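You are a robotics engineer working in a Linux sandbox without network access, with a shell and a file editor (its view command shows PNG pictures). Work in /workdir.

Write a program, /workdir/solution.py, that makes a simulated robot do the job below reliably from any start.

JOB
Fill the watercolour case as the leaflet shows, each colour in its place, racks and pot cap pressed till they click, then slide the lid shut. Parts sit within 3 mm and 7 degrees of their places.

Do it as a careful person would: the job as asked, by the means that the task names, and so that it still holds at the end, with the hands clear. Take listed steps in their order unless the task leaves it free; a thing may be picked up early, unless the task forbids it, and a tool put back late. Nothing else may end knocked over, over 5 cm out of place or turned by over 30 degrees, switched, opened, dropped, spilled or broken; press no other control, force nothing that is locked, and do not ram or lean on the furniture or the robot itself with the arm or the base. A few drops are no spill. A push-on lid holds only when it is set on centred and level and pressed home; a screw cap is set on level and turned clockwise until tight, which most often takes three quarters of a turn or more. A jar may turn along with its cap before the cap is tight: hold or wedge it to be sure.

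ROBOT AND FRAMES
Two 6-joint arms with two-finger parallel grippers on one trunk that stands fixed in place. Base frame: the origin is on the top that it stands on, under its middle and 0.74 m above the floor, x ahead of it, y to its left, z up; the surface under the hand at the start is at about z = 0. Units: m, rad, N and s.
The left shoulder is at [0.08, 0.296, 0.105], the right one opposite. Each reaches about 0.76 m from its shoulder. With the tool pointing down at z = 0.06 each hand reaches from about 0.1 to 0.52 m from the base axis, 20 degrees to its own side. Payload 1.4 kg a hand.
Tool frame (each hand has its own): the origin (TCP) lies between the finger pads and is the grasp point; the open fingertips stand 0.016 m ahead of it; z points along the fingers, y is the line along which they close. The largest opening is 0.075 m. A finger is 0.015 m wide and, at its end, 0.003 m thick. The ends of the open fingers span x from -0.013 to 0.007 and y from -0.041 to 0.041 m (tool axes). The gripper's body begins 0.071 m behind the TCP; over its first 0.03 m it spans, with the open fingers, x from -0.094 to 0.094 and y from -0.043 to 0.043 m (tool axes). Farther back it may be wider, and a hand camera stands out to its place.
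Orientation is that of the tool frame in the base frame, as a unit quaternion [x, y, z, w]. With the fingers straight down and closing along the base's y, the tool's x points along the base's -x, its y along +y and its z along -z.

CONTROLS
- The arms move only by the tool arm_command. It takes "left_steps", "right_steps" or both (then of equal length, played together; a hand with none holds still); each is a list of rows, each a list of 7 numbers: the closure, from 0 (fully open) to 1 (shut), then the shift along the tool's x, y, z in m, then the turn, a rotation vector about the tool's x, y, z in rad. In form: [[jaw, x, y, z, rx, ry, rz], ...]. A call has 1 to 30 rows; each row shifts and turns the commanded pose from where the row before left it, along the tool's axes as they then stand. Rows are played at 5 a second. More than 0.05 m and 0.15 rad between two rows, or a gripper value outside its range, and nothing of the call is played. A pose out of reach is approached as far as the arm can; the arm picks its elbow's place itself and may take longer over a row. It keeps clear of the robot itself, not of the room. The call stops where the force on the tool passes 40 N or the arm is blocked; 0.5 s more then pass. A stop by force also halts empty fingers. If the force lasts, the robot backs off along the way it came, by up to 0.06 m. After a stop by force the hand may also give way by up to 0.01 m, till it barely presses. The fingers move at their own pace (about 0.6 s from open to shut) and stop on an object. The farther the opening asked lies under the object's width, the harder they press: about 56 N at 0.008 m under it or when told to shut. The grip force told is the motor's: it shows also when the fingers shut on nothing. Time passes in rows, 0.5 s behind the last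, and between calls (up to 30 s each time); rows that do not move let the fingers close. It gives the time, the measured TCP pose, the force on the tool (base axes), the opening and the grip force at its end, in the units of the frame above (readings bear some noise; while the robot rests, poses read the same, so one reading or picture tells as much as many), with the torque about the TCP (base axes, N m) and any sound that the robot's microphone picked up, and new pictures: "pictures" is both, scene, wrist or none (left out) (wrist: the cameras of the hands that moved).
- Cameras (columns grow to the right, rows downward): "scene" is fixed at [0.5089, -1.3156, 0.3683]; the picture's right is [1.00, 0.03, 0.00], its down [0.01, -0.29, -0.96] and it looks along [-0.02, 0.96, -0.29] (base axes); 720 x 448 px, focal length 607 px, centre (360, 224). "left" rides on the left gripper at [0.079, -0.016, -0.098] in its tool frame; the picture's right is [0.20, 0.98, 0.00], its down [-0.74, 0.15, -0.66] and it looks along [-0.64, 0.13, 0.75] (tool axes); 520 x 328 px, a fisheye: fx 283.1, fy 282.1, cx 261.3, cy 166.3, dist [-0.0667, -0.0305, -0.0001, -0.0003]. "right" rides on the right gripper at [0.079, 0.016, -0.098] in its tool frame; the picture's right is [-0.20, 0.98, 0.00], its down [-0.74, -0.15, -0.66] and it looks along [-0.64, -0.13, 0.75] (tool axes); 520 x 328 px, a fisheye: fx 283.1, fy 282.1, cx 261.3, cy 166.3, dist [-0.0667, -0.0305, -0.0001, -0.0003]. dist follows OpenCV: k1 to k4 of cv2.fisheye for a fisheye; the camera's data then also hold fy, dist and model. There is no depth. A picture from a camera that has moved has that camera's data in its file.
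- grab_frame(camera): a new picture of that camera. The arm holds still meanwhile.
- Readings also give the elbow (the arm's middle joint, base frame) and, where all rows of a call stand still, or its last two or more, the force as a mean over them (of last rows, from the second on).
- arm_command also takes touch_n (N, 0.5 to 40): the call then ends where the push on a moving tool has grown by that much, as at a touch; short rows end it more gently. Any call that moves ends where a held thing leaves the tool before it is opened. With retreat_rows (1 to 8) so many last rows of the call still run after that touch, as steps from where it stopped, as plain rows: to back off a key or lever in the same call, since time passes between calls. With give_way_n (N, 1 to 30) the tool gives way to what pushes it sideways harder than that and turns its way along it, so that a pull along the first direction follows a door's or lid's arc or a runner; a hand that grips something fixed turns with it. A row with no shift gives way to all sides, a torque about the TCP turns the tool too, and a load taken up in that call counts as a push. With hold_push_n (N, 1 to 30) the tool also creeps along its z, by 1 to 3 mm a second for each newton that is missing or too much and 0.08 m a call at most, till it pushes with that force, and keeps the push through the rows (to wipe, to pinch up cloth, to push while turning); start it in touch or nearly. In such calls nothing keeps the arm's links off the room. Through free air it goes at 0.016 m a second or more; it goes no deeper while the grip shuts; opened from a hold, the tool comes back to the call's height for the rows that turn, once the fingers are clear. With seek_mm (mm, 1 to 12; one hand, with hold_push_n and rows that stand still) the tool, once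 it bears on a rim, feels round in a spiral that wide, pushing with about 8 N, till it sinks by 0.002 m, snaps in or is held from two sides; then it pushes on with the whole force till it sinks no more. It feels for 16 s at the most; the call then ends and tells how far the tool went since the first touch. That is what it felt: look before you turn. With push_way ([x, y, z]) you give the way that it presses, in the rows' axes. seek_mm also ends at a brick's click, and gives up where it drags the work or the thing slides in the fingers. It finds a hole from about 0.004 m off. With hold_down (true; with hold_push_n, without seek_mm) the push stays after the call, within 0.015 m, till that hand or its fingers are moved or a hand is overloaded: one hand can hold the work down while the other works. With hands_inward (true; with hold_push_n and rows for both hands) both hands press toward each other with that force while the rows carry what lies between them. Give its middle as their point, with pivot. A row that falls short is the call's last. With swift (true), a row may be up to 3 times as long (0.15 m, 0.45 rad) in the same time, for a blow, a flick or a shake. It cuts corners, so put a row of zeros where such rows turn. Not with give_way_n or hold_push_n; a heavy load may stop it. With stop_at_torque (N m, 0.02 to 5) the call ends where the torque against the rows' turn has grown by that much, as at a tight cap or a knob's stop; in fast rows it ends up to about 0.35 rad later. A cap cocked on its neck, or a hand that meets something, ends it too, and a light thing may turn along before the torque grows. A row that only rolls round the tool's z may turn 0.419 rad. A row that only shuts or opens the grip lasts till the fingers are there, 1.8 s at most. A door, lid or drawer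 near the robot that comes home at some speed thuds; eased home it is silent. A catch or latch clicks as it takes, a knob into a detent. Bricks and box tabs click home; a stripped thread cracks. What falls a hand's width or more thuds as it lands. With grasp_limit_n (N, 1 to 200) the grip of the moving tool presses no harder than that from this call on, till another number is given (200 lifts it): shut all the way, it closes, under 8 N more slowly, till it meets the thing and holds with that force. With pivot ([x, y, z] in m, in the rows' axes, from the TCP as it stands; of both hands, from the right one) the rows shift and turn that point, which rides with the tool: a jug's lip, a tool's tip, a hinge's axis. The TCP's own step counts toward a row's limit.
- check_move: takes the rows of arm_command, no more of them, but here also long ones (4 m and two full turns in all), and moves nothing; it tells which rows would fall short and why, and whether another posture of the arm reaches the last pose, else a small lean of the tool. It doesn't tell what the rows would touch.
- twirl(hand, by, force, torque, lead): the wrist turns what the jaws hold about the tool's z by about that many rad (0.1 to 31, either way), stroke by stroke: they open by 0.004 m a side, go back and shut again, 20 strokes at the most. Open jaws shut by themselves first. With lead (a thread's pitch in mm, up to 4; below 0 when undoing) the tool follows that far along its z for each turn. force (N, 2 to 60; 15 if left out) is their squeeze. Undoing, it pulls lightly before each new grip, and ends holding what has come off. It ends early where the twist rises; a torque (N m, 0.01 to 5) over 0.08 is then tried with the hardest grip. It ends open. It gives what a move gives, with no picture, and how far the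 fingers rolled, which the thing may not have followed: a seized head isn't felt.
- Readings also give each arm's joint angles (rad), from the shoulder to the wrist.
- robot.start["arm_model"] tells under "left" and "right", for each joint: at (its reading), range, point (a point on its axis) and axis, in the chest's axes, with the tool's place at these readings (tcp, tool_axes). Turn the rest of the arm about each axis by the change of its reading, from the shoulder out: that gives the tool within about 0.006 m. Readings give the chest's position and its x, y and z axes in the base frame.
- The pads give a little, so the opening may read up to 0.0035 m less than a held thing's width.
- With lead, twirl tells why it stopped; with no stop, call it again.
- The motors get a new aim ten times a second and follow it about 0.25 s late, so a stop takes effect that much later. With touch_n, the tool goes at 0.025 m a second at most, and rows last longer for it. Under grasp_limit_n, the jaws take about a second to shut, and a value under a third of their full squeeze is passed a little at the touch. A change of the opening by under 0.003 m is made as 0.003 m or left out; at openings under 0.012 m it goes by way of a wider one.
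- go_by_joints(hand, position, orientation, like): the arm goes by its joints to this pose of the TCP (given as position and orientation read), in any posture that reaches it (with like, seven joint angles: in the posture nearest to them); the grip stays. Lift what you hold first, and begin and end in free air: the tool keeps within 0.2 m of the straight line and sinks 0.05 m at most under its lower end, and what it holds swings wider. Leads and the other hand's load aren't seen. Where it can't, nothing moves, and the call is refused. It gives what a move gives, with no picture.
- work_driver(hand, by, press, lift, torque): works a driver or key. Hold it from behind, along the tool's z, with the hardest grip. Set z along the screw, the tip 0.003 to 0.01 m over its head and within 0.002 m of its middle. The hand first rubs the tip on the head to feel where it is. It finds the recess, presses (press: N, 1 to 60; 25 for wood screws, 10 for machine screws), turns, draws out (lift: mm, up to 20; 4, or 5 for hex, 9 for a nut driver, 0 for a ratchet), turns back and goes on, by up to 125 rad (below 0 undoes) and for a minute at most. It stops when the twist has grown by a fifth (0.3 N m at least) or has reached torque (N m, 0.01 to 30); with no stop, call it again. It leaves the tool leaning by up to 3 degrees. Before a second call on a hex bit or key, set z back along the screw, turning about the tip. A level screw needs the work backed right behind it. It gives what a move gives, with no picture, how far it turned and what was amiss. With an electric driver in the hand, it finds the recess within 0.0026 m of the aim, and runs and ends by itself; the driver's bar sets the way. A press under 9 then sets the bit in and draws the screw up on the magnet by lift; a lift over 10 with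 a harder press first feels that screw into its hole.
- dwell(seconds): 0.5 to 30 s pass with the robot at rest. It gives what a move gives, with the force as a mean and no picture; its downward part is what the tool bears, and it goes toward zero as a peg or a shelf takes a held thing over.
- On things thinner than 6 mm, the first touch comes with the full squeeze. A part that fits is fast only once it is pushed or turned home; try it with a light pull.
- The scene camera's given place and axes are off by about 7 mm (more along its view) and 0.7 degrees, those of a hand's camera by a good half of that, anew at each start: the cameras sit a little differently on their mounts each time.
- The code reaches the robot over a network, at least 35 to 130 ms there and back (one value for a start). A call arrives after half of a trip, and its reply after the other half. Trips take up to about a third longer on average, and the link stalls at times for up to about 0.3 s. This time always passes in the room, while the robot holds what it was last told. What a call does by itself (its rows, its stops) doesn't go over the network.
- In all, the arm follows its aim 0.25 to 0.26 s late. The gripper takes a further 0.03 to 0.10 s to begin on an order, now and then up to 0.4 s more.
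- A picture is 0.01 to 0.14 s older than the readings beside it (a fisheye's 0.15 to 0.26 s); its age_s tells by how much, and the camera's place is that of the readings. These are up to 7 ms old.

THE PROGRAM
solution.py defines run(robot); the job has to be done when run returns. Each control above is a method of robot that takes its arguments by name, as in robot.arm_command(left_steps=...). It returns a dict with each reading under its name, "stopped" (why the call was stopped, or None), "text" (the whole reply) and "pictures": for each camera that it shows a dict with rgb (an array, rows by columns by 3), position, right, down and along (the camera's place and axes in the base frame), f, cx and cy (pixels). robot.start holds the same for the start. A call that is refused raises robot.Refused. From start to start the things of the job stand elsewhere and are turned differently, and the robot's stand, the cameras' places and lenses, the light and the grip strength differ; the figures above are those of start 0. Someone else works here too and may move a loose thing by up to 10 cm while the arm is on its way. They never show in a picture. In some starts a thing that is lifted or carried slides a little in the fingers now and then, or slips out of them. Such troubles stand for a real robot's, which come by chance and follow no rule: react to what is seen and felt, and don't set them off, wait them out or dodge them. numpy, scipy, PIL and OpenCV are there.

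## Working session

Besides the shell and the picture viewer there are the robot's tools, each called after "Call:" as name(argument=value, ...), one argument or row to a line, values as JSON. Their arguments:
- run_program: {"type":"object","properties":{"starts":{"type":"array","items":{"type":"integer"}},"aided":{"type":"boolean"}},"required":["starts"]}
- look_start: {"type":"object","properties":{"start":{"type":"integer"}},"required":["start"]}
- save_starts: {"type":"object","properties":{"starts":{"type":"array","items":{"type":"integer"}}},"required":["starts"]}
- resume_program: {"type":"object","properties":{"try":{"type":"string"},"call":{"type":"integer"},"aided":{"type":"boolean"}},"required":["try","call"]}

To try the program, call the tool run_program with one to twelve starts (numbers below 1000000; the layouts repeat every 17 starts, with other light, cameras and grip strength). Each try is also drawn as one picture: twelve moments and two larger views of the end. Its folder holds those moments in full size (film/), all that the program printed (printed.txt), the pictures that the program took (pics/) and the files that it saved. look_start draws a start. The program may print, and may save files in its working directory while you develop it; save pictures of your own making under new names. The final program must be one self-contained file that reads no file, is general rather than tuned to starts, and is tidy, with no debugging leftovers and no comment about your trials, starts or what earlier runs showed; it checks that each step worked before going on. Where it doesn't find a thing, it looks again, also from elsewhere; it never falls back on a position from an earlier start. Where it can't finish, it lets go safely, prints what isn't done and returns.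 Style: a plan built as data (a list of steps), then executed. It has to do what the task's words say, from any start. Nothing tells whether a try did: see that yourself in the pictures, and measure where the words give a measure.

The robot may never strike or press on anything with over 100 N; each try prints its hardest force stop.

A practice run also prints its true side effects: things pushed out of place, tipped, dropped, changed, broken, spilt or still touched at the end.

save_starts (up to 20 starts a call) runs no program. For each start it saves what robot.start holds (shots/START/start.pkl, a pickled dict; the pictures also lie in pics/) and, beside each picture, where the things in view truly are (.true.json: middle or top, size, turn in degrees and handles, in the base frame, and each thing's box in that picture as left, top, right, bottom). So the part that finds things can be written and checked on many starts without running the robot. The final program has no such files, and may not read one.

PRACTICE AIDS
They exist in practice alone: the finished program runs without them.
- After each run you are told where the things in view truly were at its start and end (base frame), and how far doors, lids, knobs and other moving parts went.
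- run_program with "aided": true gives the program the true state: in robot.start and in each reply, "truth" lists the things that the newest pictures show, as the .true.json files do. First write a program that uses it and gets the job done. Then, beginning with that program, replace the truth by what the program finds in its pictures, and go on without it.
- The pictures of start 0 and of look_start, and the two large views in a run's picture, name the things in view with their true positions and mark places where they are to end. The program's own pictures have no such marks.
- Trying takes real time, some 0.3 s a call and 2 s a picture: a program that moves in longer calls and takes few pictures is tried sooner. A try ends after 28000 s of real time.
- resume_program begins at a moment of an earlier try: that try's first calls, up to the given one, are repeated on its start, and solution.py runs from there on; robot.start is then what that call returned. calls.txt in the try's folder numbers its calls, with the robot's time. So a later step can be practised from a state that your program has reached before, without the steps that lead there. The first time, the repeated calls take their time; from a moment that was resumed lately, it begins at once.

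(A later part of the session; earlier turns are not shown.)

```bash
cd /workdir && cat src/k_handler.py
```

```text
# ---------------------------------------------------------------- handling things on the bench

GRIP_FORCES = {"pan": 56, "rack": 56, "well": 20, "pot": 20, "cap": 20, "brush": 25, "lid": 56, "case": 56, "board": 56}
HELD_DOUBT = np.diag([0.001, 0.0007, 0.0005, 0.01, 0.015, 0.01]) ** 2
SLIP_DOUBT = np.diag([0.0025, 0.001, 0.004, 0.02, 0.15, 0.02]) ** 2
NO_FORCE = np.zeros(3)


def close_fit(view, kind, wire, T, doubt, reaches, **options):
    """A fit in one close picture."""
    noise = depth_noise(view, kind, T)
    found = fit(view, wire, T, doubt + noise, reaches, paint_at(view, kind, T), **options)
    found.T = nudge(T, doubt @ np.linalg.solve(doubt + noise, between(T, found.T)))
    return found


class Handler:
    """Finds, takes, puts down and drags things, with one arm at a time while the other is parked."""

    def __init__(self, robot):
        self.robot, self.arms = robot, [Arm(robot, "left"), Arm(robot, "right")]
        self.room, self.busy = None, self.arms[0]
        self.hands = []     # the arms that are near enough to the bench to be of use
        self.home = None    # where the board with the lid stood

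    def use(self, arm):
        if self.busy is not arm:
            self.room.travel(self.busy, self.room.parked(self.busy))
            self.busy = arm

    def go(self, arm, tool):
        """Travel to a pose of the tool and take a picture there."""
        self.use(arm)
        self.room.travel(arm, arm.reach(tool[None])[0], still=2)
        return self.room.look(arm)

    def draw_back(self, arm):
        arm.glide(hover(arm.tool, 0.015), hover(arm.tool), still=2)
        return self.room.look(arm)

    def look_round(self, arm, point, views):
        """A picture of a point from another side than the views have it from; None if the arm has no such pose."""
        room = self.room
        tools = pose(point) @ rot_z(heading(point - arm.root)) @ SLANTS @ shift(z=-0.085)
        rays = unit(apply(tools, arm.mount[:3, 3]) - point)
        apart = np.min([np.full(len(rays), 0.5)] + [norm(rays - unit(view.eye - point)) for view in views], 0)
        q = inverse(arm.root, tools)
        able = (arm.slack(q) > 0.05) & (rays[:, 2] > 0.6)
        able[able] = room.clearance(arm, q[able], arm.gap) > 0.012
        worths = apart + 0.8 * rays[:, 2] - 0.06 * np.abs(q - arm.q).max(1)
        return self.go(arm, tools[able][worths[able].argmax()]) if able.any() else None

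    def aligned(self, views):
        """Views of the case, shifted so that they agree on its place."""
        views = [copy(view) for view in views]
        for view, case in zip(views, [self.spot_case(view, 0.014) for view in views]):
            view.T = self.room.case.T @ inv(case) @ view.T
        return views

    def look_into_case(self):
        """Aligned views of both halves of the case, each from two sides."""
        views = []
        for point in apply(self.room.case.T, MM * np.array([[-60, 0, 25], [55, 0, 25]])):
            arm, own = min(self.hands, key=lambda arm: abs(norm(point - arm.root) - 0.3) - 0.15 * (arm is self.busy)), []
            for _ in range(2):
                own += filter(None, [self.look_round(arm, point, own)])
            views += own
        return self.aligned(views)

    def survey(self):
        """Find the bench with the scene camera, then all that is on it with the hands' cameras."""
        view = View(self.robot.grab_frame(camera="scene")["pictures"]["scene"])
        view.balance(grey_gain(view.rgb, ~view.blocked))
        view.blocked |= view.cover_balls(np.vstack([arm.balls() for arm in self.arms] + [MAST_BALLS]))
        for arm in self.arms:
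            arm.sync()
        bench = find_bench(view)
        if bench is None:
            for arm in self.arms:
                arm.follow([moved(arm, arm.q, 0.06 * UP)])
            raise Trouble("the leaflet and the boards were not found")
        room = self.room = Room(self.arms, bench)
        points = bench_points(room)

        def away(arm):
            return norm(arm.root[:2] - apply(bench, (-0.25, 0, 0))[:2])

        main, second = sorted(self.arms, key=away)
        self.busy, hands = second, [main, second][:1 + (away(second) < 0.6)]
        self.use(main)
        views = scan(room, main, points, 5, (0, FULL_GAP, 0.03))
        if second in hands:
            self.use(second)
            own, others = (norm(points[:, :2] - arm.root[:2]) for arm in (second, main))
            views += scan(room, second, points[own < np.clip(others + 0.15, 0.35, away(second) + 0.05)], 14, (0, FULL_GAP, 0.03))
        calibrate(room, views)
        find_parts(room, views, points)
        self.hands, self.home = hands, room.boards[1].T

    def search(self, middle=None):
        """Look anew at all that lies round a point, or on the whole bench."""
        room, views = self.room, []

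        def within(points, radius):
            return norm(points[..., :2] - (points if middle is None else middle)[..., :2]) < radius

        points = bench_points(room)
        points = points[within(points, 0.24)]
        reaches = np.array([norm(points[:, :2] - arm.root[:2]) - 0.12 * (arm is self.busy) for arm in self.hands])
        for arm in sorted(self.hands, key=lambda arm: arm is not self.busy):
            own = points[reaches.argmin(0) == self.hands.index(arm)]
            if len(own) > 8:
                self.use(arm)
                views += scan(room, arm, own, 4)
        if within(room.case.middle, 0.17):
            room.put_case(relocate(room, room.case, views))
        for board in room.boards:
            if board.drags and within(board.middle, 0.17):
                board.T = relocate(room, board, views)
        held = [arm.held for arm in self.arms]
        room.parts = [part for part in room.parts if part.seat is not None or part in held or not within(part.middle, 0.17)]
        known = len(room.parts)
        find_parts(room, views, points, self.look_into_case() if within(room.case.middle, 0.22) else [])
        note("search", len(views), "views; found", [(p.colour or p.kind.name, round(p.score, 2)) for p in room.parts[known:]], len(room.parts))

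    def recover(self, everywhere):
        """After a trouble: get the hand clear, look anew round it or everywhere, and put down what it holds."""
        room, arm = self.room, self.busy
        if not self.hands:
            return
        if not arm.synced:
            arm.sync()
        part, middle = arm.held, arm.tool[:3, 3]
        room.mishaps.append(arm.tool)
        if part is not None and (part.seat is not None or arm.empty):
            arm.held = None
            room.parts = [other for other in room.parts if other is not part or part.seat is not None]
        if arm.held is None and arm.gap > arm.opening + 0.002:
            arm.grip(min(arm.gap + 0.01, FULL_GAP))
        way = room.way_out(arm, arm.q, np.clip(0.09 - middle[2], 0.01, 0.06))
        arm.follow([moved(arm, arm.q, share * way) for share in np.linspace(0.2, 1, 5)], 0.012)
        self.search(None if everywhere else middle)
        for arm in self.hands:
            if arm.held is not None:
                self.put_away(arm)

    def spot(self, part, view, reach=0.01, height=0.0015):
        """Fit a thing that should lie at rest in a picture; height is the doubt in that."""
        kind, room = part.kind, self.room
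        if part is room.case:
            return self.spot_case(view)
        view = view.without([apply(other.T, other.kind.corners) for other in room.parts
                             if other is not part and other.seat is not None and other.kind is PAN_KIND])
        size = kind.half.max()
        T = sweep(view, kind.wire, part.T, reach, 0 if kind.round and part.T[2, 2] > 0.9 else reach / 3 / size / DEG, size)
        guesses = [T]
        for grow in (0.003, -0.003) * (reach > 0.005 and part.seat is None):
            rest = room.settled(kind, levelled(T), grow)
            if all(norm(between(guess, rest)[3:]) > 0.08 for guess in guesses):
                guesses.append(rest)
        fits = [close_fit(view, kind, kind.wire, guess, np.diag([0.003, 0.003, height, lean, lean, 0.05]) ** 2, (6, 4, 2.5))
                for guess in guesses for lean in [0.004 + 0.1 * norm(between(guess, levelled(guess))[3:])]]
        found = max(fits, key=lambda found: found.score + 0.03 * (found is fits[0]))
        note("spot", kind.name, part.colour, ["%.2f" % f.score for f in fits], between(part.T, found.T), "tilt %.0f" % (tilt_of(found.T) / DEG))
        if found.score < (0.4 if reach > 0.005 else 0.22):
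            room.phantoms.append((kind, part.middle))
            raise Trouble(f"the {kind.name} is not where it was")
        part.T = found.T
        if kind is PAN_KIND and reach > 0.005 and part.T[2, 2] > 0.7 and (tone := top_tone(view, kind, part.T)) is not None:
            part.paints.append(tone)
            room.name_paints()
            likeliest = min(PAINTS, key=lambda name: unlike(tone, PAINTS[name]))
            note("  colour", part.colour, likeliest, "%.1f" % unlike(tone, PAINTS[likeliest]), tone)
            if part.colour != likeliest and (part.colour is None or unlike(tone, PAINTS[part.colour]) > 15):
                room.phantoms.append((kind, part.middle))
                raise Trouble(f"the pan is not {part.colour}")
        return part.T

    def spot_held(self, arm, view):
        """Fit the held part in a picture; it counts as having slipped only if that fits clearly better."""
        kind, T, turn = arm.held.kind, view.tool @ arm.hold, both_parts(view.tool)
        wire = kind.wire if T[2, 3] > MM * CASE_HEIGHT else kind.upper_wire
        fits = [close_fit(view, kind, wire, T, turn @ doubt @ turn.T, reaches, hidden=self.room.behind_walls,
                          blocked=view.off_lens if kind is PAN_KIND else None)
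                for doubt, reaches in ((HELD_DOUBT, (5, 3, 2)), (SLIP_DOUBT, (6, 4, 3, 2)), (SLIP_DOUBT, (20, 12, 8, 5, 3, 2)))]
        found = max(fits, key=lambda found: found.score + 0.06 * (found is fits[0]))
        note("held", ["%.2f" % f.score for f in fits], found.count, between(arm.hold, inv(view.tool) @ found.T), "gap %.1f" % (arm.gap / MM))
        if arm.empty:
            raise Trouble(f"the {kind.name} slipped out of the fingers")
        if found.score > 0.3:
            arm.hold = inv(view.tool) @ found.T
        arm.held.T = view.tool @ arm.hold

    def spot_case(self, view, reach=0.01):
        """The case's pose as a picture has it, if that is within reach of the last one."""
        room = self.room
        racks = [part for part in room.parts if part.kind is RACK_KIND and part.seat is not None]
        view = view.without([apply(part.T, part.kind.corners) for part in room.parts
                             if part not in racks and (part.kind is not LID_KIND or part.seat is not None)])

        def wire(eye, up):
            tops = np.vstack([RACK_TOP[:0]] + [RACK_TOP + np.r_[rack.seat[:3, 3], 0, 0, 0, 0] for rack in racks])
            return np.vstack([case_wire(eye), tops[~behind(tops[:, :3], eye, CASE_WALLS)]])

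        fits = [fit(view, wire, T, (0.003, 0.003, 0.003, 0.01, 0.01, 0.02), (6, 4, 2.5))
                for T in (room.case.T, sweep(view, wire, room.case.T, reach, 300 * reach, 0.1))]
        found = fits[fits[1].score > fits[0].score + 0.03]
        note("case %.2f n %d" % (found.score, found.count), between(room.case.T, found.T))
        if found.score < 0.45:
            raise Trouble("the case is not where it was")
        room.put_case(found.T)
        return found.T

    def feel(self, arm, part, grasp):
        """Touch the ground on both sides of a small part, which tells its height better than pictures; False if it can't."""
        room, tips = self.room, np.vstack([TIP + (0, side * (grasp.opening / 2 + 0.001), 0) for side in (1, -1)])
        if part.kind in LARGE_KINDS:
            return False

        def heights(tool):
            return np.array([(apply(tool, tips)[:, 2] - room.support(apply(tool, tips), grow)).min() for grow in (0.003, -0.003)])

        wanted, rest = part.T @ grasp.T, room.settled(part.kind, levelled(part.T))
        error = part.middle[2] - apply(rest, part.kind.middle)[2]
        if abs(error) > 0.012 or heights(wanted)[1] - error > 0.016:
            return False
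        floor = shift(z=error - heights(wanted)[1]) @ wanted
        arm.glide(hover(wanted, 0.012), shift(z=0.006) @ floor, still=2)
        step = np.clip(14 * arm.give(UP), 0.003, 0.014)
        for depth in np.arange(step - 0.006, step + 0.0075, step):
            before = apply(arm.tool, PAD)[2]
            arm.glide(shift(z=-depth) @ floor, still=2)
            if before - apply(arm.tool, PAD)[2] < 0.7 * step:
                break
        felt = min(heights(arm.tool), key=lambda height: abs(height - error))
        note("feel: seen %.1f felt" % (error / MM), heights(arm.tool) / MM, arm.force, "step %.0f depth %.0f" % (step / MM, depth / MM))
        if abs(felt - error) > 0.007:
            return False
        ray = unit(part.middle - apply(hover(wanted), arm.mount[:3, 3]))
        part.T = pose((felt - error) * ray / ray[2]) @ part.T
        return True

    def approach(self, part, move):
        """Bring the open hand over a thing and look at it; False if the move then turns out not to suit."""
        arm, room, colour = move.arm, self.room, part.colour
        equal = inv(part.T) @ move.start
        part.T, arm.opening = move.start, move.grasp.opening
        if part.seat is not None:
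            part.seat = part.seat @ equal
        view = self.go(arm, hover(part.T @ move.grasp.T))
        if part.kind is not BOARD_KIND:
            self.spot(part, view, height=0.004)
        if part.kind in LARGE_KINDS:
            return norm(between(move.start, part.T)[3:]) < 0.22
        rim = apply(room.case.T, CASE_RIM + MM * CASE_HEIGHT * UP)
        if norm(rim - part.middle).min() < 0.1 and view.sees(view.project(rim)).mean() > 0.3:
            self.spot_case(view)
        seen = shift(z=apply(move.start, part.kind.middle)[2] - part.middle[2]) @ part.T
        gap = room.clearance(arm, arm.reach((seen @ move.grasp.T)[None]), arm.opening, None, room.boxes([part]))[0]
        if gap > -0.0015 and part.colour == colour and norm(between(move.start, seen)[3:]) < 0.22:
            return True
        note("replan gap %.1f" % (gap / MM), between(move.start, seen))
        part.T = seen
        return False

    def seize(self, part, move):
        """Shut the fingers on a thing that they have approached; gives its pose in the tool frame."""
        arm, grasp, kind = move.arm, move.grasp, part.kind
        felt = self.feel(arm, part, grasp)
        if not felt:
            arm.glide(hover(part.T @ grasp.T, 0.015), part.T @ grasp.T, still=2)
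        if kind not in (CASE_KIND, BOARD_KIND, BRUSH_KIND):
            self.spot(part, self.room.look(arm), 0.004, 0.0004 if felt else 0.0015)
        wanted, allowed = part.T @ grasp.T, np.array([0.002, 0.003, 0.001]) * (3 if kind in LARGE_KINDS else 1)
        for attempt in range(7):
            miss = apply(inv(wanted) @ arm.tool, PAD) - PAD
            note("miss", between(np.eye(4), inv(wanted) @ arm.tool))
            if np.all(np.abs(miss) < allowed * (1 + attempt / 5)):
                break
            arm.glide(*[hover(wanted, 0.01)] * (attempt > 0), wanted, pace=0.008)
        else:
            raise Trouble(f"the hand did not get to the {kind.name}")
        arm.grip(0, grasp_limit_n=GRIP_FORCES[kind.name])
        miss = apply(inv(wanted) @ arm.tool, PAD) - PAD
        note("gap %.1f" % (arm.gap / MM), arm.reply[arm.name + "_grip_force"], miss / MM)
        if not max(grasp.width - 0.005, 0.0003) < arm.gap < grasp.width + 0.003:
            self.room.phantoms.append((kind, part.middle))
            raise Trouble(f"the {kind.name} was not gripped")
        return pose(-miss * (1, 0, 1)) @ inv(grasp.shut)

    def pinch(self, part, move):
        """Slide the lower finger over the ground up to a cup and shut the upper one over its rim; gives its pose in the tool frame."""
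        arm, grasp, kind = move.arm, move.grasp, part.kind
        arm.glide(hover(part.T @ grasp.T, 0.015), still=2)
        self.spot(part, self.room.look(arm), 0.004)
        before, down, against = (part.T @ shift(0, y, z) @ grasp.T for y, z in ((-0.005, 0), (-0.005, -0.013), (0.004, -0.013)))
        arm.glide(before, down, pace=0.006, forces=(NO_FORCE, -1.5 * UP))
        note("pinch down", between(part.T @ grasp.T, arm.tool), truth(kind.name))
        arm.glide(against, pace=0.004, forces=(-1.5 * UP,))
        note("pinch against", between(part.T @ grasp.T, arm.tool), truth(kind.name))
        arm.grip(0, grasp_limit_n=GRIP_FORCES[kind.name])
        tilt = np.arcsin(np.clip((arm.gap - CUP_WALL) / (2 * kind.half[2] - 0.003), 0, np.sin(tilt_of(grasp.T @ DOWN))))
        note("pinch gap %.1f tilt %.0f" % (arm.gap / MM, tilt / DEG), truth(kind.name))
        return inv(astride(kind, 0.003, tilt, arm.gap, yaw_of(grasp.shut @ DOWN)))

    def take(self, part, move):
        arm = move.arm
        arm.hold, arm.held, arm.grasp = (self.pinch if move.grasp.by_rim else self.seize)(part, move), part, move.grasp
        arm.glide(hover(arm.tool), pace=0.02, still=2)
        if arm.empty:
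            raise Trouble(f"the {part.kind.name} did not come along")

    def let_go(self, arm, opening):
        arm.push(NO_FORCE, still=1)
        arm.held.T, arm.held = arm.tool @ arm.hold, None
        arm.grip(opening)

    def put(self, part, move):
        arm = move.arm
        self.spot_held(arm, self.go(arm, hover(move.end @ inv(arm.hold))))
        wanted = move.end @ inv(arm.hold)
        arm.glide(hover(wanted, 0.012), shift(z=0.002) @ wanted, still=0)
        arm.glide(shift(z=-0.003) @ wanted, pace=0.003, forces=(NO_FORCE, -1.5 * UP))
        note("put", between(wanted, arm.tool))
        self.let_go(arm, move.grasp.opening)
        part.T = self.room.settled(part.kind, levelled(part.T))
        self.spot(part, self.draw_back(arm), 0.014)

    def put_away(self, arm):
        """Stand what an arm holds on a free place."""
        move = first_move(self.room, [arm], arm.held, None)
        if move is None:
            raise Trouble(f"there is no place to put the {arm.held.kind.name}")
        note("== put away", "tilt %.0f" % (tilt_of(move.end @ inv(arm.hold) @ DOWN) / DEG), "lean %.0f" % (tilt_of(move.end) / DEG))
        self.put(arm.held, move)

    def slide(self, part, path, pull):
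        """Take hold of the case, its lid or a board and slide it as far along a path as an arm can, against a friction of pull N."""
        move, path = farthest_move(self.room, self.hands, part, path)
        note("== slide", part.kind.name, move.arm.name, len(path))
        self.approach(part, move)
        arm, hold = move.arm, self.seize(part, move)
        tools = (path @ inv(path[0]) @ arm.tool @ hold if part.kind is LID_KIND else path) @ inv(hold)
        arm.glide(*tools[1:], forces=pull * unit(np.diff(apply(tools, PAD), axis=0) * (1, 1, 0)))
        note("slid", between(tools[-1], arm.tool), arm.force)
        arm.push(NO_FORCE, still=1)
        arm.grip(move.grasp.opening)
        return arm.tool @ hold

    def drag(self, drag):
        """Press the shut fingers on a thing and draw it along."""
        arm, part, room = drag.arm, drag.part, self.room
        tip, before = fingertip(drag.tool), part.T
        spot = apply(inv(before) @ drag.tool, tip)
        note("== drag", part.colour or part.kind.name, "gain %.1f" % drag.gain, spot / MM, drag.way / MM, "tilt %.0f" % (tilt_of(drag.tool @ DOWN) / DEG))
        arm.opening, part.drags = 0, part.drags + 1
        self.spot(part, self.go(arm, hover(drag.tool)), height=0.004)
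        touch = pose(apply(part.T, spot) - apply(before, spot)) @ drag.tool
        press = -(3 + 0.6 * part.kind.weight) * UP
        pull = press + 0.5 * (part.kind.weight - press[2]) * unit(drag.way)
        arm.glide(hover(touch, 0.012), shift(z=0.002) @ touch, pace=0.008, still=0)
        arm.glide(shift(z=-0.002) @ touch, pace=0.002, forces=(NO_FORCE, press), point=tip)
        start = apply(arm.tool, tip)
        note("touch", between(touch, arm.tool), arm.force)
        arm.glide(pose(drag.way - 0.002 * UP) @ touch, pace=0.008, forces=(pull,), point=tip)
        way = (apply(arm.tool, tip) - start) * (1, 1, 0)
        note("drawn", way / MM, between(pose(drag.way) @ touch, arm.tool), arm.force)
        arm.push(NO_FORCE, still=1)
        part.T = room.settled(part.kind, levelled(dragged(part, start, way)))
        self.spot(part, self.draw_back(arm), 0.018, 0.004)

    def move_case(self, cost_of, suits):
        """Drag the case by a wall to the suitable place that costs least."""
        room = self.room
        for _ in range(6):
            path = case_path(room, cost_of, suits)
            if path is None:
                return
            room.put_case(self.slide(room.case, path, 5.5))
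            self.spot_case(self.draw_back(self.busy))
        raise Trouble("the case would not go where it is wanted")

    def move_board(self, board, path):
        """Slide the lid's board by a brush rest, and look where it and the lid have got to."""
        board.drags += 1
        before, board.T = board.T, level(self.slide(board, path, 3.5))
        for part in self.room.parts:
            if part.seat is None and Part(BOARD_KIND, before).covers(part):
                part.T = board.T @ inv(before) @ part.T
        self.draw_back(self.busy)
        self.search(board.middle)
        note("BOARD", between(self.home, board.T))

    def bring_nearer(self, part):
        """Drag a part, or the board under the lid, to where it is easier to take; False if that can't be done."""
        room, board = self.room, self.room.boards[1]

        def cost_of(poses):
            return remoteness(room, self.hands, part.kind, poses)

        if part.kind is LID_KIND and board.drags < 3 and board.covers(part):
            path = board_path(room, board, lambda poses: cost_of(poses @ inv(board.T) @ part.T))
            if path is not None:
                self.move_board(board, path)
                return True
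        if part.drags > 4 or part.kind in (WELL_KIND, POT_KIND, BRUSH_KIND) or room.case.covers(part):
            return False
        drag = best_drag(room, self.hands, part, cost_of)
        if drag is not None:
            self.drag(drag)
        return drag is not None
```

```bash
cd /workdir && cat src/j_grasps.py src/j_slides.py
```

```text
# ---------------------------------------------------------------- choosing grasps

HOVER, SPARE, CUP_WALL = 0.055, 0.014, 0.002
TIP = MM * np.array([[-6, 0, 16], [7, 0, 16]])      # the corners of a fingertip, in the tool frame


@dataclass(eq=False)
class Grasp:
    T: np.ndarray       # the tool in the part's frame as it takes hold
    shut: np.ndarray    # the same once the fingers have shut and lined the part up
    opening: float
    width: float
    cost: float         # of taking the part so
    fitting: float      # the cost of leading it into its seat so
    by_rim: bool = False


def across(centre, lever, width, swings, turn=np.eye(4), most=30, skews=(0,), cost=0.0, floor=-np.inf):
    """Grasps that close along the y axis of turn, swung about it from straight down and skewed; in mm and degrees."""
    poses = turn @ rot_y(np.multiply(swings, DEG)) @ DOWN
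    poses[:, :3, 3] = MM * (centre - poses[:, :3, 2] * lever)
    grasps = []
    for T, swing in zip(poses @ pose(-PAD), swings):
        T[2, 3] += max(0, MM * floor - apply(T, TIP)[:, 2].min())
        for skew in skews if abs(swing) < 55 else (0,):
            askew = pose(MM * np.array(centre)) @ rot_z(skew * DEG) @ pose(-MM * np.array(centre))
            grasps.append(Grasp(askew @ T, T, MM * (width + 0.2 * abs(skew)) + SPARE, MM * width,
                                cost + abs(skew) / 20, (swing / 15) ** 2 if abs(swing) <= most else np.inf))
    return grasps


def astride(kind, height, tilt, gap, end):
    """The tool in a cup's frame, tilted from straight down, with one fingertip on its wall and the other a gap away."""
    return shift(0, -kind.half[0], height) @ rot_x(tilt) @ shift(0, gap / 2, 0.016) @ rot_z(end) @ DOWN


def by_the_rim(kind):
    """Slanting grasps of a cup's near wall, for one that is too far away to be taken across."""
    return [Grasp(astride(kind, 0.009, tilt, opening, end), astride(kind, 0.003, 0, CUP_WALL, end), opening, CUP_WALL, 2, np.inf, True)
            for tilt, end in zip(*combinations(np.arange(36, 80, 6) * DEG, HALF_TURN))
            for opening in [2 * kind.half[2] * np.sin(tilt) + 0.008]]


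ROUND_ABOUT, FROM_ABOVE, ASKEW = np.arange(-180, 180, 7.5), np.arange(-52.5, 53, 7.5), (0, -12, 12)
GRASPS = {
    "pan": across((0, 0, 7), (5, 9, 4), 30, ROUND_ABOUT, skews=ASKEW) + across((0, 0, 7), (5, 9, 2), 20, ROUND_ABOUT, rot_z(np.pi / 2), -1),
    "rack": across((0, 0, 5), (0, 0, 2.5), 37, FROM_ABOVE, skews=ASKEW, floor=1.5),
    "well": across((0, 0, 8.5), (0, 0, 5), 32, ROUND_ABOUT) + by_the_rim(WELL_KIND),
    "pot": across((0, 0, 12), (0, 0, 6), 38, ROUND_ABOUT) + by_the_rim(POT_KIND),
    "cap": across((0, 0, 4.5), (0, 0, 1), 43, FROM_ABOVE, floor=1.2),
    "brush": [grasp for end in HALF_TURN for x in (0, -25, 25, -70)
              for grasp in across((x, 0, 0), (0, 0, 0), 9, FROM_ABOVE, rot_z(end), 30 if abs(x) < 30 else -1, cost=abs(x) / 50, floor=-3.7)],
    "lid": across((0, 0, 12), (0, 0, 1), 14, FROM_ABOVE, most=23, skews=ASKEW, floor=6),
    "case": [grasp for end in HALF_TURN
             for centre, width, yaw in [((x, y, 37), 10, 0) for x in (-90, -45, 0, 45, 90) for y in (70, -70)] + [((-124, 0, 37), 8, np.pi / 2)]
             for grasp in across(centre, (0, 0, 0), width, (0, -15, 15, -30, 30), rot_z(yaw + end), cost=abs(centre[0]) / 100)],
    "board": [grasp for end in HALF_TURN for y in (55, -48)
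              for grasp in across((-48, y, 11), (0, 0, 0), 18, FROM_ABOVE, rot_z(np.pi / 2 + end), floor=7.5)],
}


def hover(T, height=HOVER):
    """The pose that a tool pose is approached from."""
    return pose(height * unit(UP - T[..., :3, 2])) @ T


def tool_costs(room, arm, tools, opening, boxes, leeway=0.02):
    """How awkward it is to bring the tool to each pose from its hover; infinite where that can't be done."""
    q = inverse(arm.root, np.array([tools, hover(tools, 0.012), hover(tools)]))
    slack, tilt = arm.slack(q).min(0), tilt_of(tools @ DOWN)
    costs, able = np.full(slack.shape, np.inf), (slack > leeway) & (tilt < 65 * DEG)
    if able.any():
        q = q[:, able]
        gaps = room.clearance(arm, q, opening, None, boxes, planning=True)
        gaps[0] += 0.002
        costs[able] = (np.where(gaps.min(0) > 0.002, ramp(gaps.min(0), 0.006, 0.002) + 2 * ramp(gaps[1:].min(0), 0.006, 0.002), np.inf)
                       + 3 * ramp(arm.self_gap(q[0], opening), 0.014, 0.003) + 1.5 * ramp((q - arm.bend(q))[0, :, 2], 0.65, 0.35)
                       + 0.03 * np.abs(q[0, :, 4:]) @ (3, 1))
    for T in room.mishaps:
        costs += 1.5 * ramp(norm(tools[..., :3, 3] - T[:3, 3]), 0.12, 0.07) * ramp(norm(norm(tools[..., :3, :3] - T[:3, :3])), 0.6, 0.15)
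    return costs + (tilt / (45 * DEG)) ** 2 + 0.6 * ramp(slack, 0.25, 0.02)


def grasp_costs(room, arm, grasps, poses, boxes, taking, seating):
    """How awkward each grasp of a part is at each of its poses."""
    openings = np.array([grasp.opening - 0.004 * seating for grasp in grasps])
    tools = poses @ np.array([grasp.T if taking else grasp.shut for grasp in grasps])[:, None]
    costs = np.zeros(tools.shape[:2]) + np.array([[grasp.cost if taking else 0] for grasp in grasps])
    for opening in np.unique(openings):
        costs[openings == opening] += tool_costs(room, arm, tools[openings == opening], opening, boxes, 0.14 if seating else 0.02)
    return costs


def uneven(room, kind, poses):
    """Whether a part at each pose would lie on or by the edge of a board."""
    rim = kind.rim[::4]
    return np.ptp(room.ground(apply(poses, rim + 0.008 * unit(rim * (1, 1, 0)))), axis=-1) > 0


def free_places(room, part, arms):
    """A few level poses on even ground, clear of other things, that the arms reach with ease."""
    kind, points = part.kind, bench_points(room)
    points[:, 2] = room.ground(points)
    boxes = [(T, np.subtract(low, high[2] / 2), np.add(high, high[2] / 2)) for T, low, high in room.boxes([part]) if high[2] > BOARD_HEIGHT]
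    reaches = np.array([norm(points[:, :2] - arm.root[:2]) for arm in arms])
    places = []
    for arm, reach in zip(arms, reaches):
        for yaw in [0] if kind.round else np.arange(0, (2 if kind is BRUSH_KIND else 1) * np.pi, np.pi / 4):
            poses = pose(points) @ rot_z(heading(points - arm.root) + yaw)
            gaps = room.plan_gap(poses, kind.rim, boxes)
            costs = np.where(gaps > 0.008, 3 * ramp(gaps, 0.04, 0.005), np.inf) + 3 * uneven(room, kind, poses)
            for off in (reach - 0.3, reach - 0.41, reach - 0.52, np.abs(reaches - 0.33).max(0)):
                best = (costs + 8 * np.abs(off) + norm(points - part.middle)).argmin()
                places += [poses[best]] * bool(np.isfinite(costs[best]))
                costs = costs + ramp(norm(points - points[best]), 0.1, 0.03)
    return places


@dataclass
class Move:
    arm: Arm
    grasp: Grasp
    start: np.ndarray       # of the part's equal poses at either end, those that the grasp goes with
    end: np.ndarray
    cost: float = 0.0       # of taking the part
    last: bool = False      # whether it ends in the seat


def leaning(kind, T, place, degrees):
    """A part at rest at T, and the same tipped onto its edges by so much, about the axes of a level place."""
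    middle = apply(T, kind.middle)
    poses = pose(middle) @ rot(degrees * DEG * np.vstack([0 * UP, place[:3, :2].T, -place[:3, :2].T])) @ pose(-middle) @ T
    lows = apply(poses, kind.rim)[..., 2].min(-1)
    return pose(np.outer(lows[0] - lows, UP)) @ poses


def first_move(room, arms, part, seat, fitters=()):
    """The first of the easiest moves, with regrasps where needed, by which one of the fitters seats a part.

    Without a seat the part is to stand upright anywhere. None if there are no such moves.
    """
    kind, holder = part.kind, next((arm for arm in arms if arm.held is part), None)
    grasps = GRASPS[kind.name] + ([replace(holder.grasp, shut=inv(holder.hold), cost=np.inf, fitting=np.inf)] if holder else [])
    toppled = len(kind.rests) > 1 and bool(holder or part.T[2, 2] < 0.7)

    def options(poses, taking, skip=(), seating=False):
        """By arm and grasp, the least cost at some poses, of which the first is preferred, and the equal pose that has it."""
        poses = (np.reshape(poses, (-1, 1, 4, 4)) @ kind.symmetry).reshape(-1, 4, 4)
        costs = np.array([grasp_costs(room, arm, grasps, poses, room.boxes([part, *skip]), taking, seating) for arm in arms])
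        costs[..., len(kind.symmetry):] += 1
        if seating:
            tools = poses @ np.array([grasp.shut for grasp in grasps])[:, None]
            eyes = np.array([apply(tools, arm.mount[:3, 3]) for arm in arms]).reshape(-1, 3)
            costs += 0.7 * room.behind_walls(eyes, apply(poses[0], 2 * kind.middle)).reshape(costs.shape)
        return [costs.min(-1), poses[costs.argmin(-1)]]

    def stop(place, rest, lean):
        """The options for setting the part down on a place and for taking it again."""
        T = room.settled(kind, place @ rest)
        return options(leaning(kind, T, place, lean) if toppled else T, False), options(T, True)

    def price(a, b):
        return 1.5 + (a[0] + b[0]).min()

    here, goals = options(part.T, True), []
    if holder:
        here[0] = np.where([[arm is holder and grasp is grasps[-1] for grasp in grasps] for arm in arms], 0, np.inf)
    if seat is not None:
        beneath = [other for other in room.parts if other.seat is not None and other.kind in (RACK_KIND, POT_KIND)
                   and norm((other.T - seat)[:2, 3]) < other.kind.half.max()]
        goals = [options(seat, False, beneath, True)]
        goals[0][0] = 2 * goals[0][0] + [[grasp.fitting if arm in fitters else np.inf for grasp in grasps] for arm in arms]
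    ways = [(price(here, goal), goal) for goal in goals]
    if np.isfinite(here[0]).any() and min([cost for cost, _ in ways], default=np.inf) > 3.5:
        places = free_places(room, part, arms)
        stops = [stop(place, kind.rests[0], 28) for place in places]
        onward = [(min((price(up, goal) for goal in goals), default=0), down) for down, up in stops]
        ways += [(price(here, down) + cost, down) for cost, down in onward]
        if not any(np.isfinite(cost) for cost, _ in ways):
            stops += [stop(place @ rot_z(end), rest, 20) for place in places for end in HALF_TURN for rest in kind.rests[1:3] * toppled]
            ways += [(price(here, down) + min(price(up, stand) + cost for cost, stand in onward), down) for down, up in stops]
    cost, there = min(ways, key=lambda way: way[0], default=(np.inf, None))
    if not np.isfinite(cost):
        return None
    best = np.unravel_index((here[0] + there[0]).argmin(), here[0].shape)
    return Move(arms[best[0]], grasps[best[1]], here[1][best], there[1][best], here[0][best], any(there is goal for goal in goals))


def farthest_move(room, arms, part, path):
    """The move that slides a thing farthest along a path of poses, and the poses that it takes it through."""
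    grasps, options = [grasp for grasp in GRASPS[part.kind.name] if np.array_equal(grasp.T, grasp.shut)], []
    for arm in arms:
        for poses in path @ part.kind.symmetry[:, None]:
            tools = poses[:, None] @ np.array([grasp.T for grasp in grasps])
            costs = tool_costs(room, arm, tools[0], grasps[0].opening, room.boxes([part]))
            able = np.isfinite(tool_costs(room, arm, tools, grasps[0].opening, []))
            for grasp, cost, count, T in zip(grasps, costs, np.cumprod(able, 0).sum(0), tools[0]):
                options.append((cost + grasp.cost + 3 * norm(T[:3, 3] - arm.root) - count, arm, grasp, poses[:count]))
    cost, arm, grasp, poses = min(options, key=lambda option: option[0])
    if not np.isfinite(cost) or len(poses) < 2:
        raise Trouble(f"the {part.kind.name} is out of reach")
    return Move(arm, grasp, poses[0], poses[-1]), poses


# ---------------------------------------------------------------- dragging with a fingertip

SLANTS = np.array([rot_y(-pitch) @ rot_x(side) @ DOWN @ rot_z(roll) for pitch, side, roll in zip(*combinations(
    np.array([-60, -45, -30, -15, 0, 15, 30, 40, 50, 56, 62]) * DEG, np.array([0, -20, 20]) * DEG,
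    np.array([0, -45, 45, -90, 90, -110, 110]) * DEG))])


def fingertip(tools):
    """The point of the shut fingers that touches first, in the tool frame."""
    corners = np.vstack([TIP + (0, side, 0) for side in (0.002, -0.002)])
    weights = np.exp(-(tools[..., 2, :3] @ corners.T) / 0.002)
    return weights @ corners / weights.sum(-1, keepdims=True)


@dataclass
class Drag:
    arm: Arm
    part: Part
    tool: np.ndarray        # as the fingertip touches
    way: np.ndarray
    gain: float


def dragged(part, points, ways):
    """Where a thing gets to when points of it are drawn along ways: it trails behind them."""
    levers = (points - part.middle)[..., :2]
    askew = wrap(heading(ways) - heading(levers))
    rate = norm(levers) / (norm(levers) ** 2 + (0.6 * norm(part.kind.half[:2])) ** 2)
    turn = askew - 2 * np.arctan(np.tan(askew / 2) * np.exp(-rate * norm(ways)))
    return pose(points + ways) @ rot_z(turn) @ pose(-points) @ part.T


def remoteness(room, arms, kind, poses):
    """About how hard a part is to take at each pose: too far, askew out there, by the robot's foot or on an edge."""
    middles, costs = apply(poses, kind.middle), []
    for arm in arms:
        out = (middles - arm.root)[..., :2]
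        askew = np.sin(yaw_of(poses) - heading(out)) * (not kind.round)
        costs.append((np.maximum(norm(out) - 0.4, 0) / 0.15) ** 2 + 3 * ramp(norm(out), 0.5, 0.68) * askew ** 2)
    near = [box_distance((middles - arm.root)[..., :2], -FOOT[:2], FOOT[:2]) for arm in room.arms] + [norm(middles[..., :2]) - 0.06]
    return np.min(costs, 0) + 3 * ramp(np.min(near, 0), 0.1, 0) + 0.8 * uneven(room, kind, poses) * (kind is not LID_KIND)


def gains_at(room, part, poses, cost_of, boxes):
    """What is gained by drawing a thing to each of some poses, which lie in rows along the ways that lead to them."""
    gaps = room.plan_gap(np.concatenate([[part.T], poses.reshape(-1, 4, 4)]), part.kind.rim[:len(part.kind.rim) // 2:2], boxes)
    free = np.cumprod(gaps[1:].reshape(poses.shape[:-2]) > min(gaps[0] - 0.001, 0.004), -1) > 0
    room_gained = np.minimum(gaps[1:], 0.025).reshape(free.shape) - min(gaps[0], 0.025)
    return np.where(free, cost_of(part.T) - cost_of(poses) + 12 * room_gained, -np.inf)


def fan(count):
    """Level ways in all directions, in so many steps each."""
    return apply(rot_z(np.arange(24) * np.pi / 12), np.outer(np.arange(1, count + 1), (0.012, 0, 0)))


def board_path(room, board, cost_of):
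    """The straight, free way for a board that lowers the cost of its pose most; None if there is little to gain."""
    ways, boxes = fan(13), [(thing.T, *thing.kind.boxes[0]) for thing in (room.case, *room.boards) if thing is not board]
    gains = gains_at(room, board, pose(ways) @ board.T, cost_of, boxes) - 12 * norm(ways)
    best = np.unravel_index(gains.argmax(), gains.shape)
    return slide(board.T, pose(ways[best]) @ board.T) if gains[best] > 0.5 else None


def best_drag(room, arms, part, cost_of):
    """The drag of a part that lowers the cost of its pose most; None if there is none."""
    kind, underside = part.kind, apply(part.T, part.kind.corners)[:, 2].min()
    in_the_way = [(T, low, high) for T, low, high in room.boxes([part]) if T[2, 3] + MM * high[2] > underside + 0.002
                  and box_distance(apply(inv(T) @ part.T, kind.surface)[:, :2], MM * np.array(low[:2]), MM * np.array(high[:2])).min() > 0]
    spots = np.c_[(*combinations(*(around(max(half - 0.015, 0), 0.04) for half in kind.half[:2]), kind.middle[2] + kind.half[2]),)]
    points, ways = apply(part.T, spots), fan(8)
    gains = gains_at(room, part, dragged(part, points[:, None, None], ways), cost_of, in_the_way)
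    gains -= 2 * norm(ways) + 3 * norm(spots[:, None, None, :2])
    boxes = room.boxes([part]) + [(part.T, *box) for box in kind.boxes[1:]]

    @cache
    def touches(arm, spot):
        tools = rot_z(heading(points[spot] - arm.root)) @ SLANTS
        tools = pose(points[spot]) @ tools @ pose(-fingertip(tools))
        costs = tool_costs(room, arm, shift(z=0.003) @ tools, 0, boxes)
        return tools[np.isfinite(costs)], costs[np.isfinite(costs)]

    best = None
    for index in zip(*np.unravel_index(np.argsort(-gains, None), gains.shape)):
        if gains[index] < max(0.3, best.gain + 0.2 if best else 0):
            break
        for arm in arms:
            tools, costs = touches(arm, index[0])
            if len(tools):
                ends = pose(ways[index[1:]] * np.array([[0.5], [1]]) + 0.003 * UP)[:, None] @ tools
                costs = 0.1 * (costs + tool_costs(room, arm, ends, 0, boxes).max(0))
                if gains[index] - costs.min() > (best.gain if best else 0):
                    best = Drag(arm, part, tools[costs.argmin()], ways[index[1:]], gains[index] - costs.min())
    return best


# ---------------------------------------------------------------- making room for the lid

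CASE_RIM = loop(rectangle(CASE_LENGTH, CASE_WIDTH, 0), ANY, 12)[:, :3]
LID_SHUT = shift(MM * (LID[0] - INNER_LENGTH), 0, MM * GROOVE[0])
LID_CORNER = MM * np.array([-LID[0], LID[1], 0])


def lid_at(x, y=LID[1], z=0.0, yaw=0.0, roll=0.0, pitch=0.0):
    """The lid in the case's frame, by the leading corner on the warm side: mm, from the grooves' floor, and degrees."""
    return shift(MM * x, MM * y, MM * (GROOVE[0] + z)) @ rot_z(yaw * DEG) @ rot_y(pitch * DEG) @ rot_x(-roll * DEG) @ pose(-LID_CORNER)


def entry_costs(arm, poses):
    """How awkward it is to slide the lid in with the case at each pose; best is straight away from the arm's base."""
    out = (apply(poses, lid_at(CASE_LENGTH)[:3, 3]) - arm.root)[..., :2]
    askew = np.abs(wrap(heading(-out) - yaw_of(poses)))
    return np.interp(askew / DEG, (10, 35, 60, 90, 180), (0, 1.5, 4, 6, 7)) + ((norm(out) - 0.27) / 0.12) ** 2


def lid_fits(room, arm, case, spare):
    """Whether an arm can take the lid half way into the case at a pose with one grasp, and home with another."""
    grasps = [grasp for grasp in GRASPS["lid"] if not grasp.cost]
    lids = case @ np.array([lid_at(x) for x in (CASE_LENGTH + 15, 0, -INNER_LENGTH - 10)])
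    if room.plan_gap(lids[:1], CASE_RIM, [])[0] < 0.008 + 0.015 * spare:
        return False
    tools = (lids[:, None] @ LID_KIND.symmetry)[:, :, None] @ np.array([grasp.T for grasp in grasps])
    costs = tool_costs(room, arm, tools, 0.03, [])
    return np.min(costs[0] + costs[1] + [grasp.fitting for grasp in grasps]) < 4 - spare and costs[2].min() < 2.4 - 0.6 * spare


def slide(*poses):
    """Level poses in small steps through some others."""
    path = [poses[0]]
    for a, b in zip(poses, poses[1:]):
        step = between(a, b)
        path += [nudge(a, share * step) for share in np.linspace(0, 1, 2 + int(norm(step[:3]) / 0.012 + abs(step[5]) / 0.09))[1:]]


def case_path(room, cost_of, suits):
    """A free way for the case to the suitable place that costs least, the way included; None if it stands there."""
    boxes = [(thing.T, *thing.kind.boxes[0]) for thing in room.boards + room.parts if thing.seat is None and not room.case.covers(thing)]
    start = inv(room.bench) @ room.case.T
    x, y, yaws = start[0, 3] + around(0.39, 0.015), start[1, 3] + around(0.6, 0.015), yaw_of(start) + np.arange(48) * 7.5 * DEG
    places = room.bench @ flat(*combinations(x, y, yaws))
    grid = np.arange(len(places)).reshape(len(x), len(y), len(yaws))
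    first, gaps = grid[len(x) // 2, len(y) // 2, 0], room.plan_gap(places, CASE_RIM, boxes)
    free = gaps > min(gaps[first] - 0.002, 0.005)
    pairs = [(grid[:-1], grid[1:]), (grid[:, :-1], grid[:, 1:]), (grid, np.roll(grid, 1, 2))]
    a, b = np.hstack([np.reshape(pair, (2, -1)) for pair in pairs])
    a, b = a[free[a] & free[b]], b[free[a] & free[b]]
    lengths = 0.045 * (1 + ramp(np.minimum(gaps[a], gaps[b]), 0.02, 0))
    efforts, before = dijkstra(csr_matrix((lengths, (a, b)), (grid.size,) * 2), False, first, True)
    goals = np.flatnonzero(np.isfinite(efforts) & ((gaps > 0.012) | (efforts == 0)))
    costs = cost_of(places[goals]) + efforts[goals] + 1.5 * (goals != first)
    goal = next((goal for spare in (1, 0) for goal in goals[np.argsort(costs)] if suits(places[goal], spare * (goal != first))), None)
    if goal is None:
        raise Trouble("there is no room for the lid")
    note("case goal", "%.1f" % cost_of(places[[goal]])[0], between(room.bench, places[goal]))
    nodes, corners = [goal], [goal]
    while nodes[-1] != first:
        nodes.append(before[nodes[-1]])
    for k, node in enumerate(nodes[2:], 2):
        if room.plan_gap(slide(places[corners[-1]], places[node]), CASE_RIM, boxes).min() < min(gaps[nodes].min(), 0.012) - 0.001:
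            corners.append(nodes[k - 1])
    return slide(*places[[first] + corners[::-1]]) if goal != first else None
```

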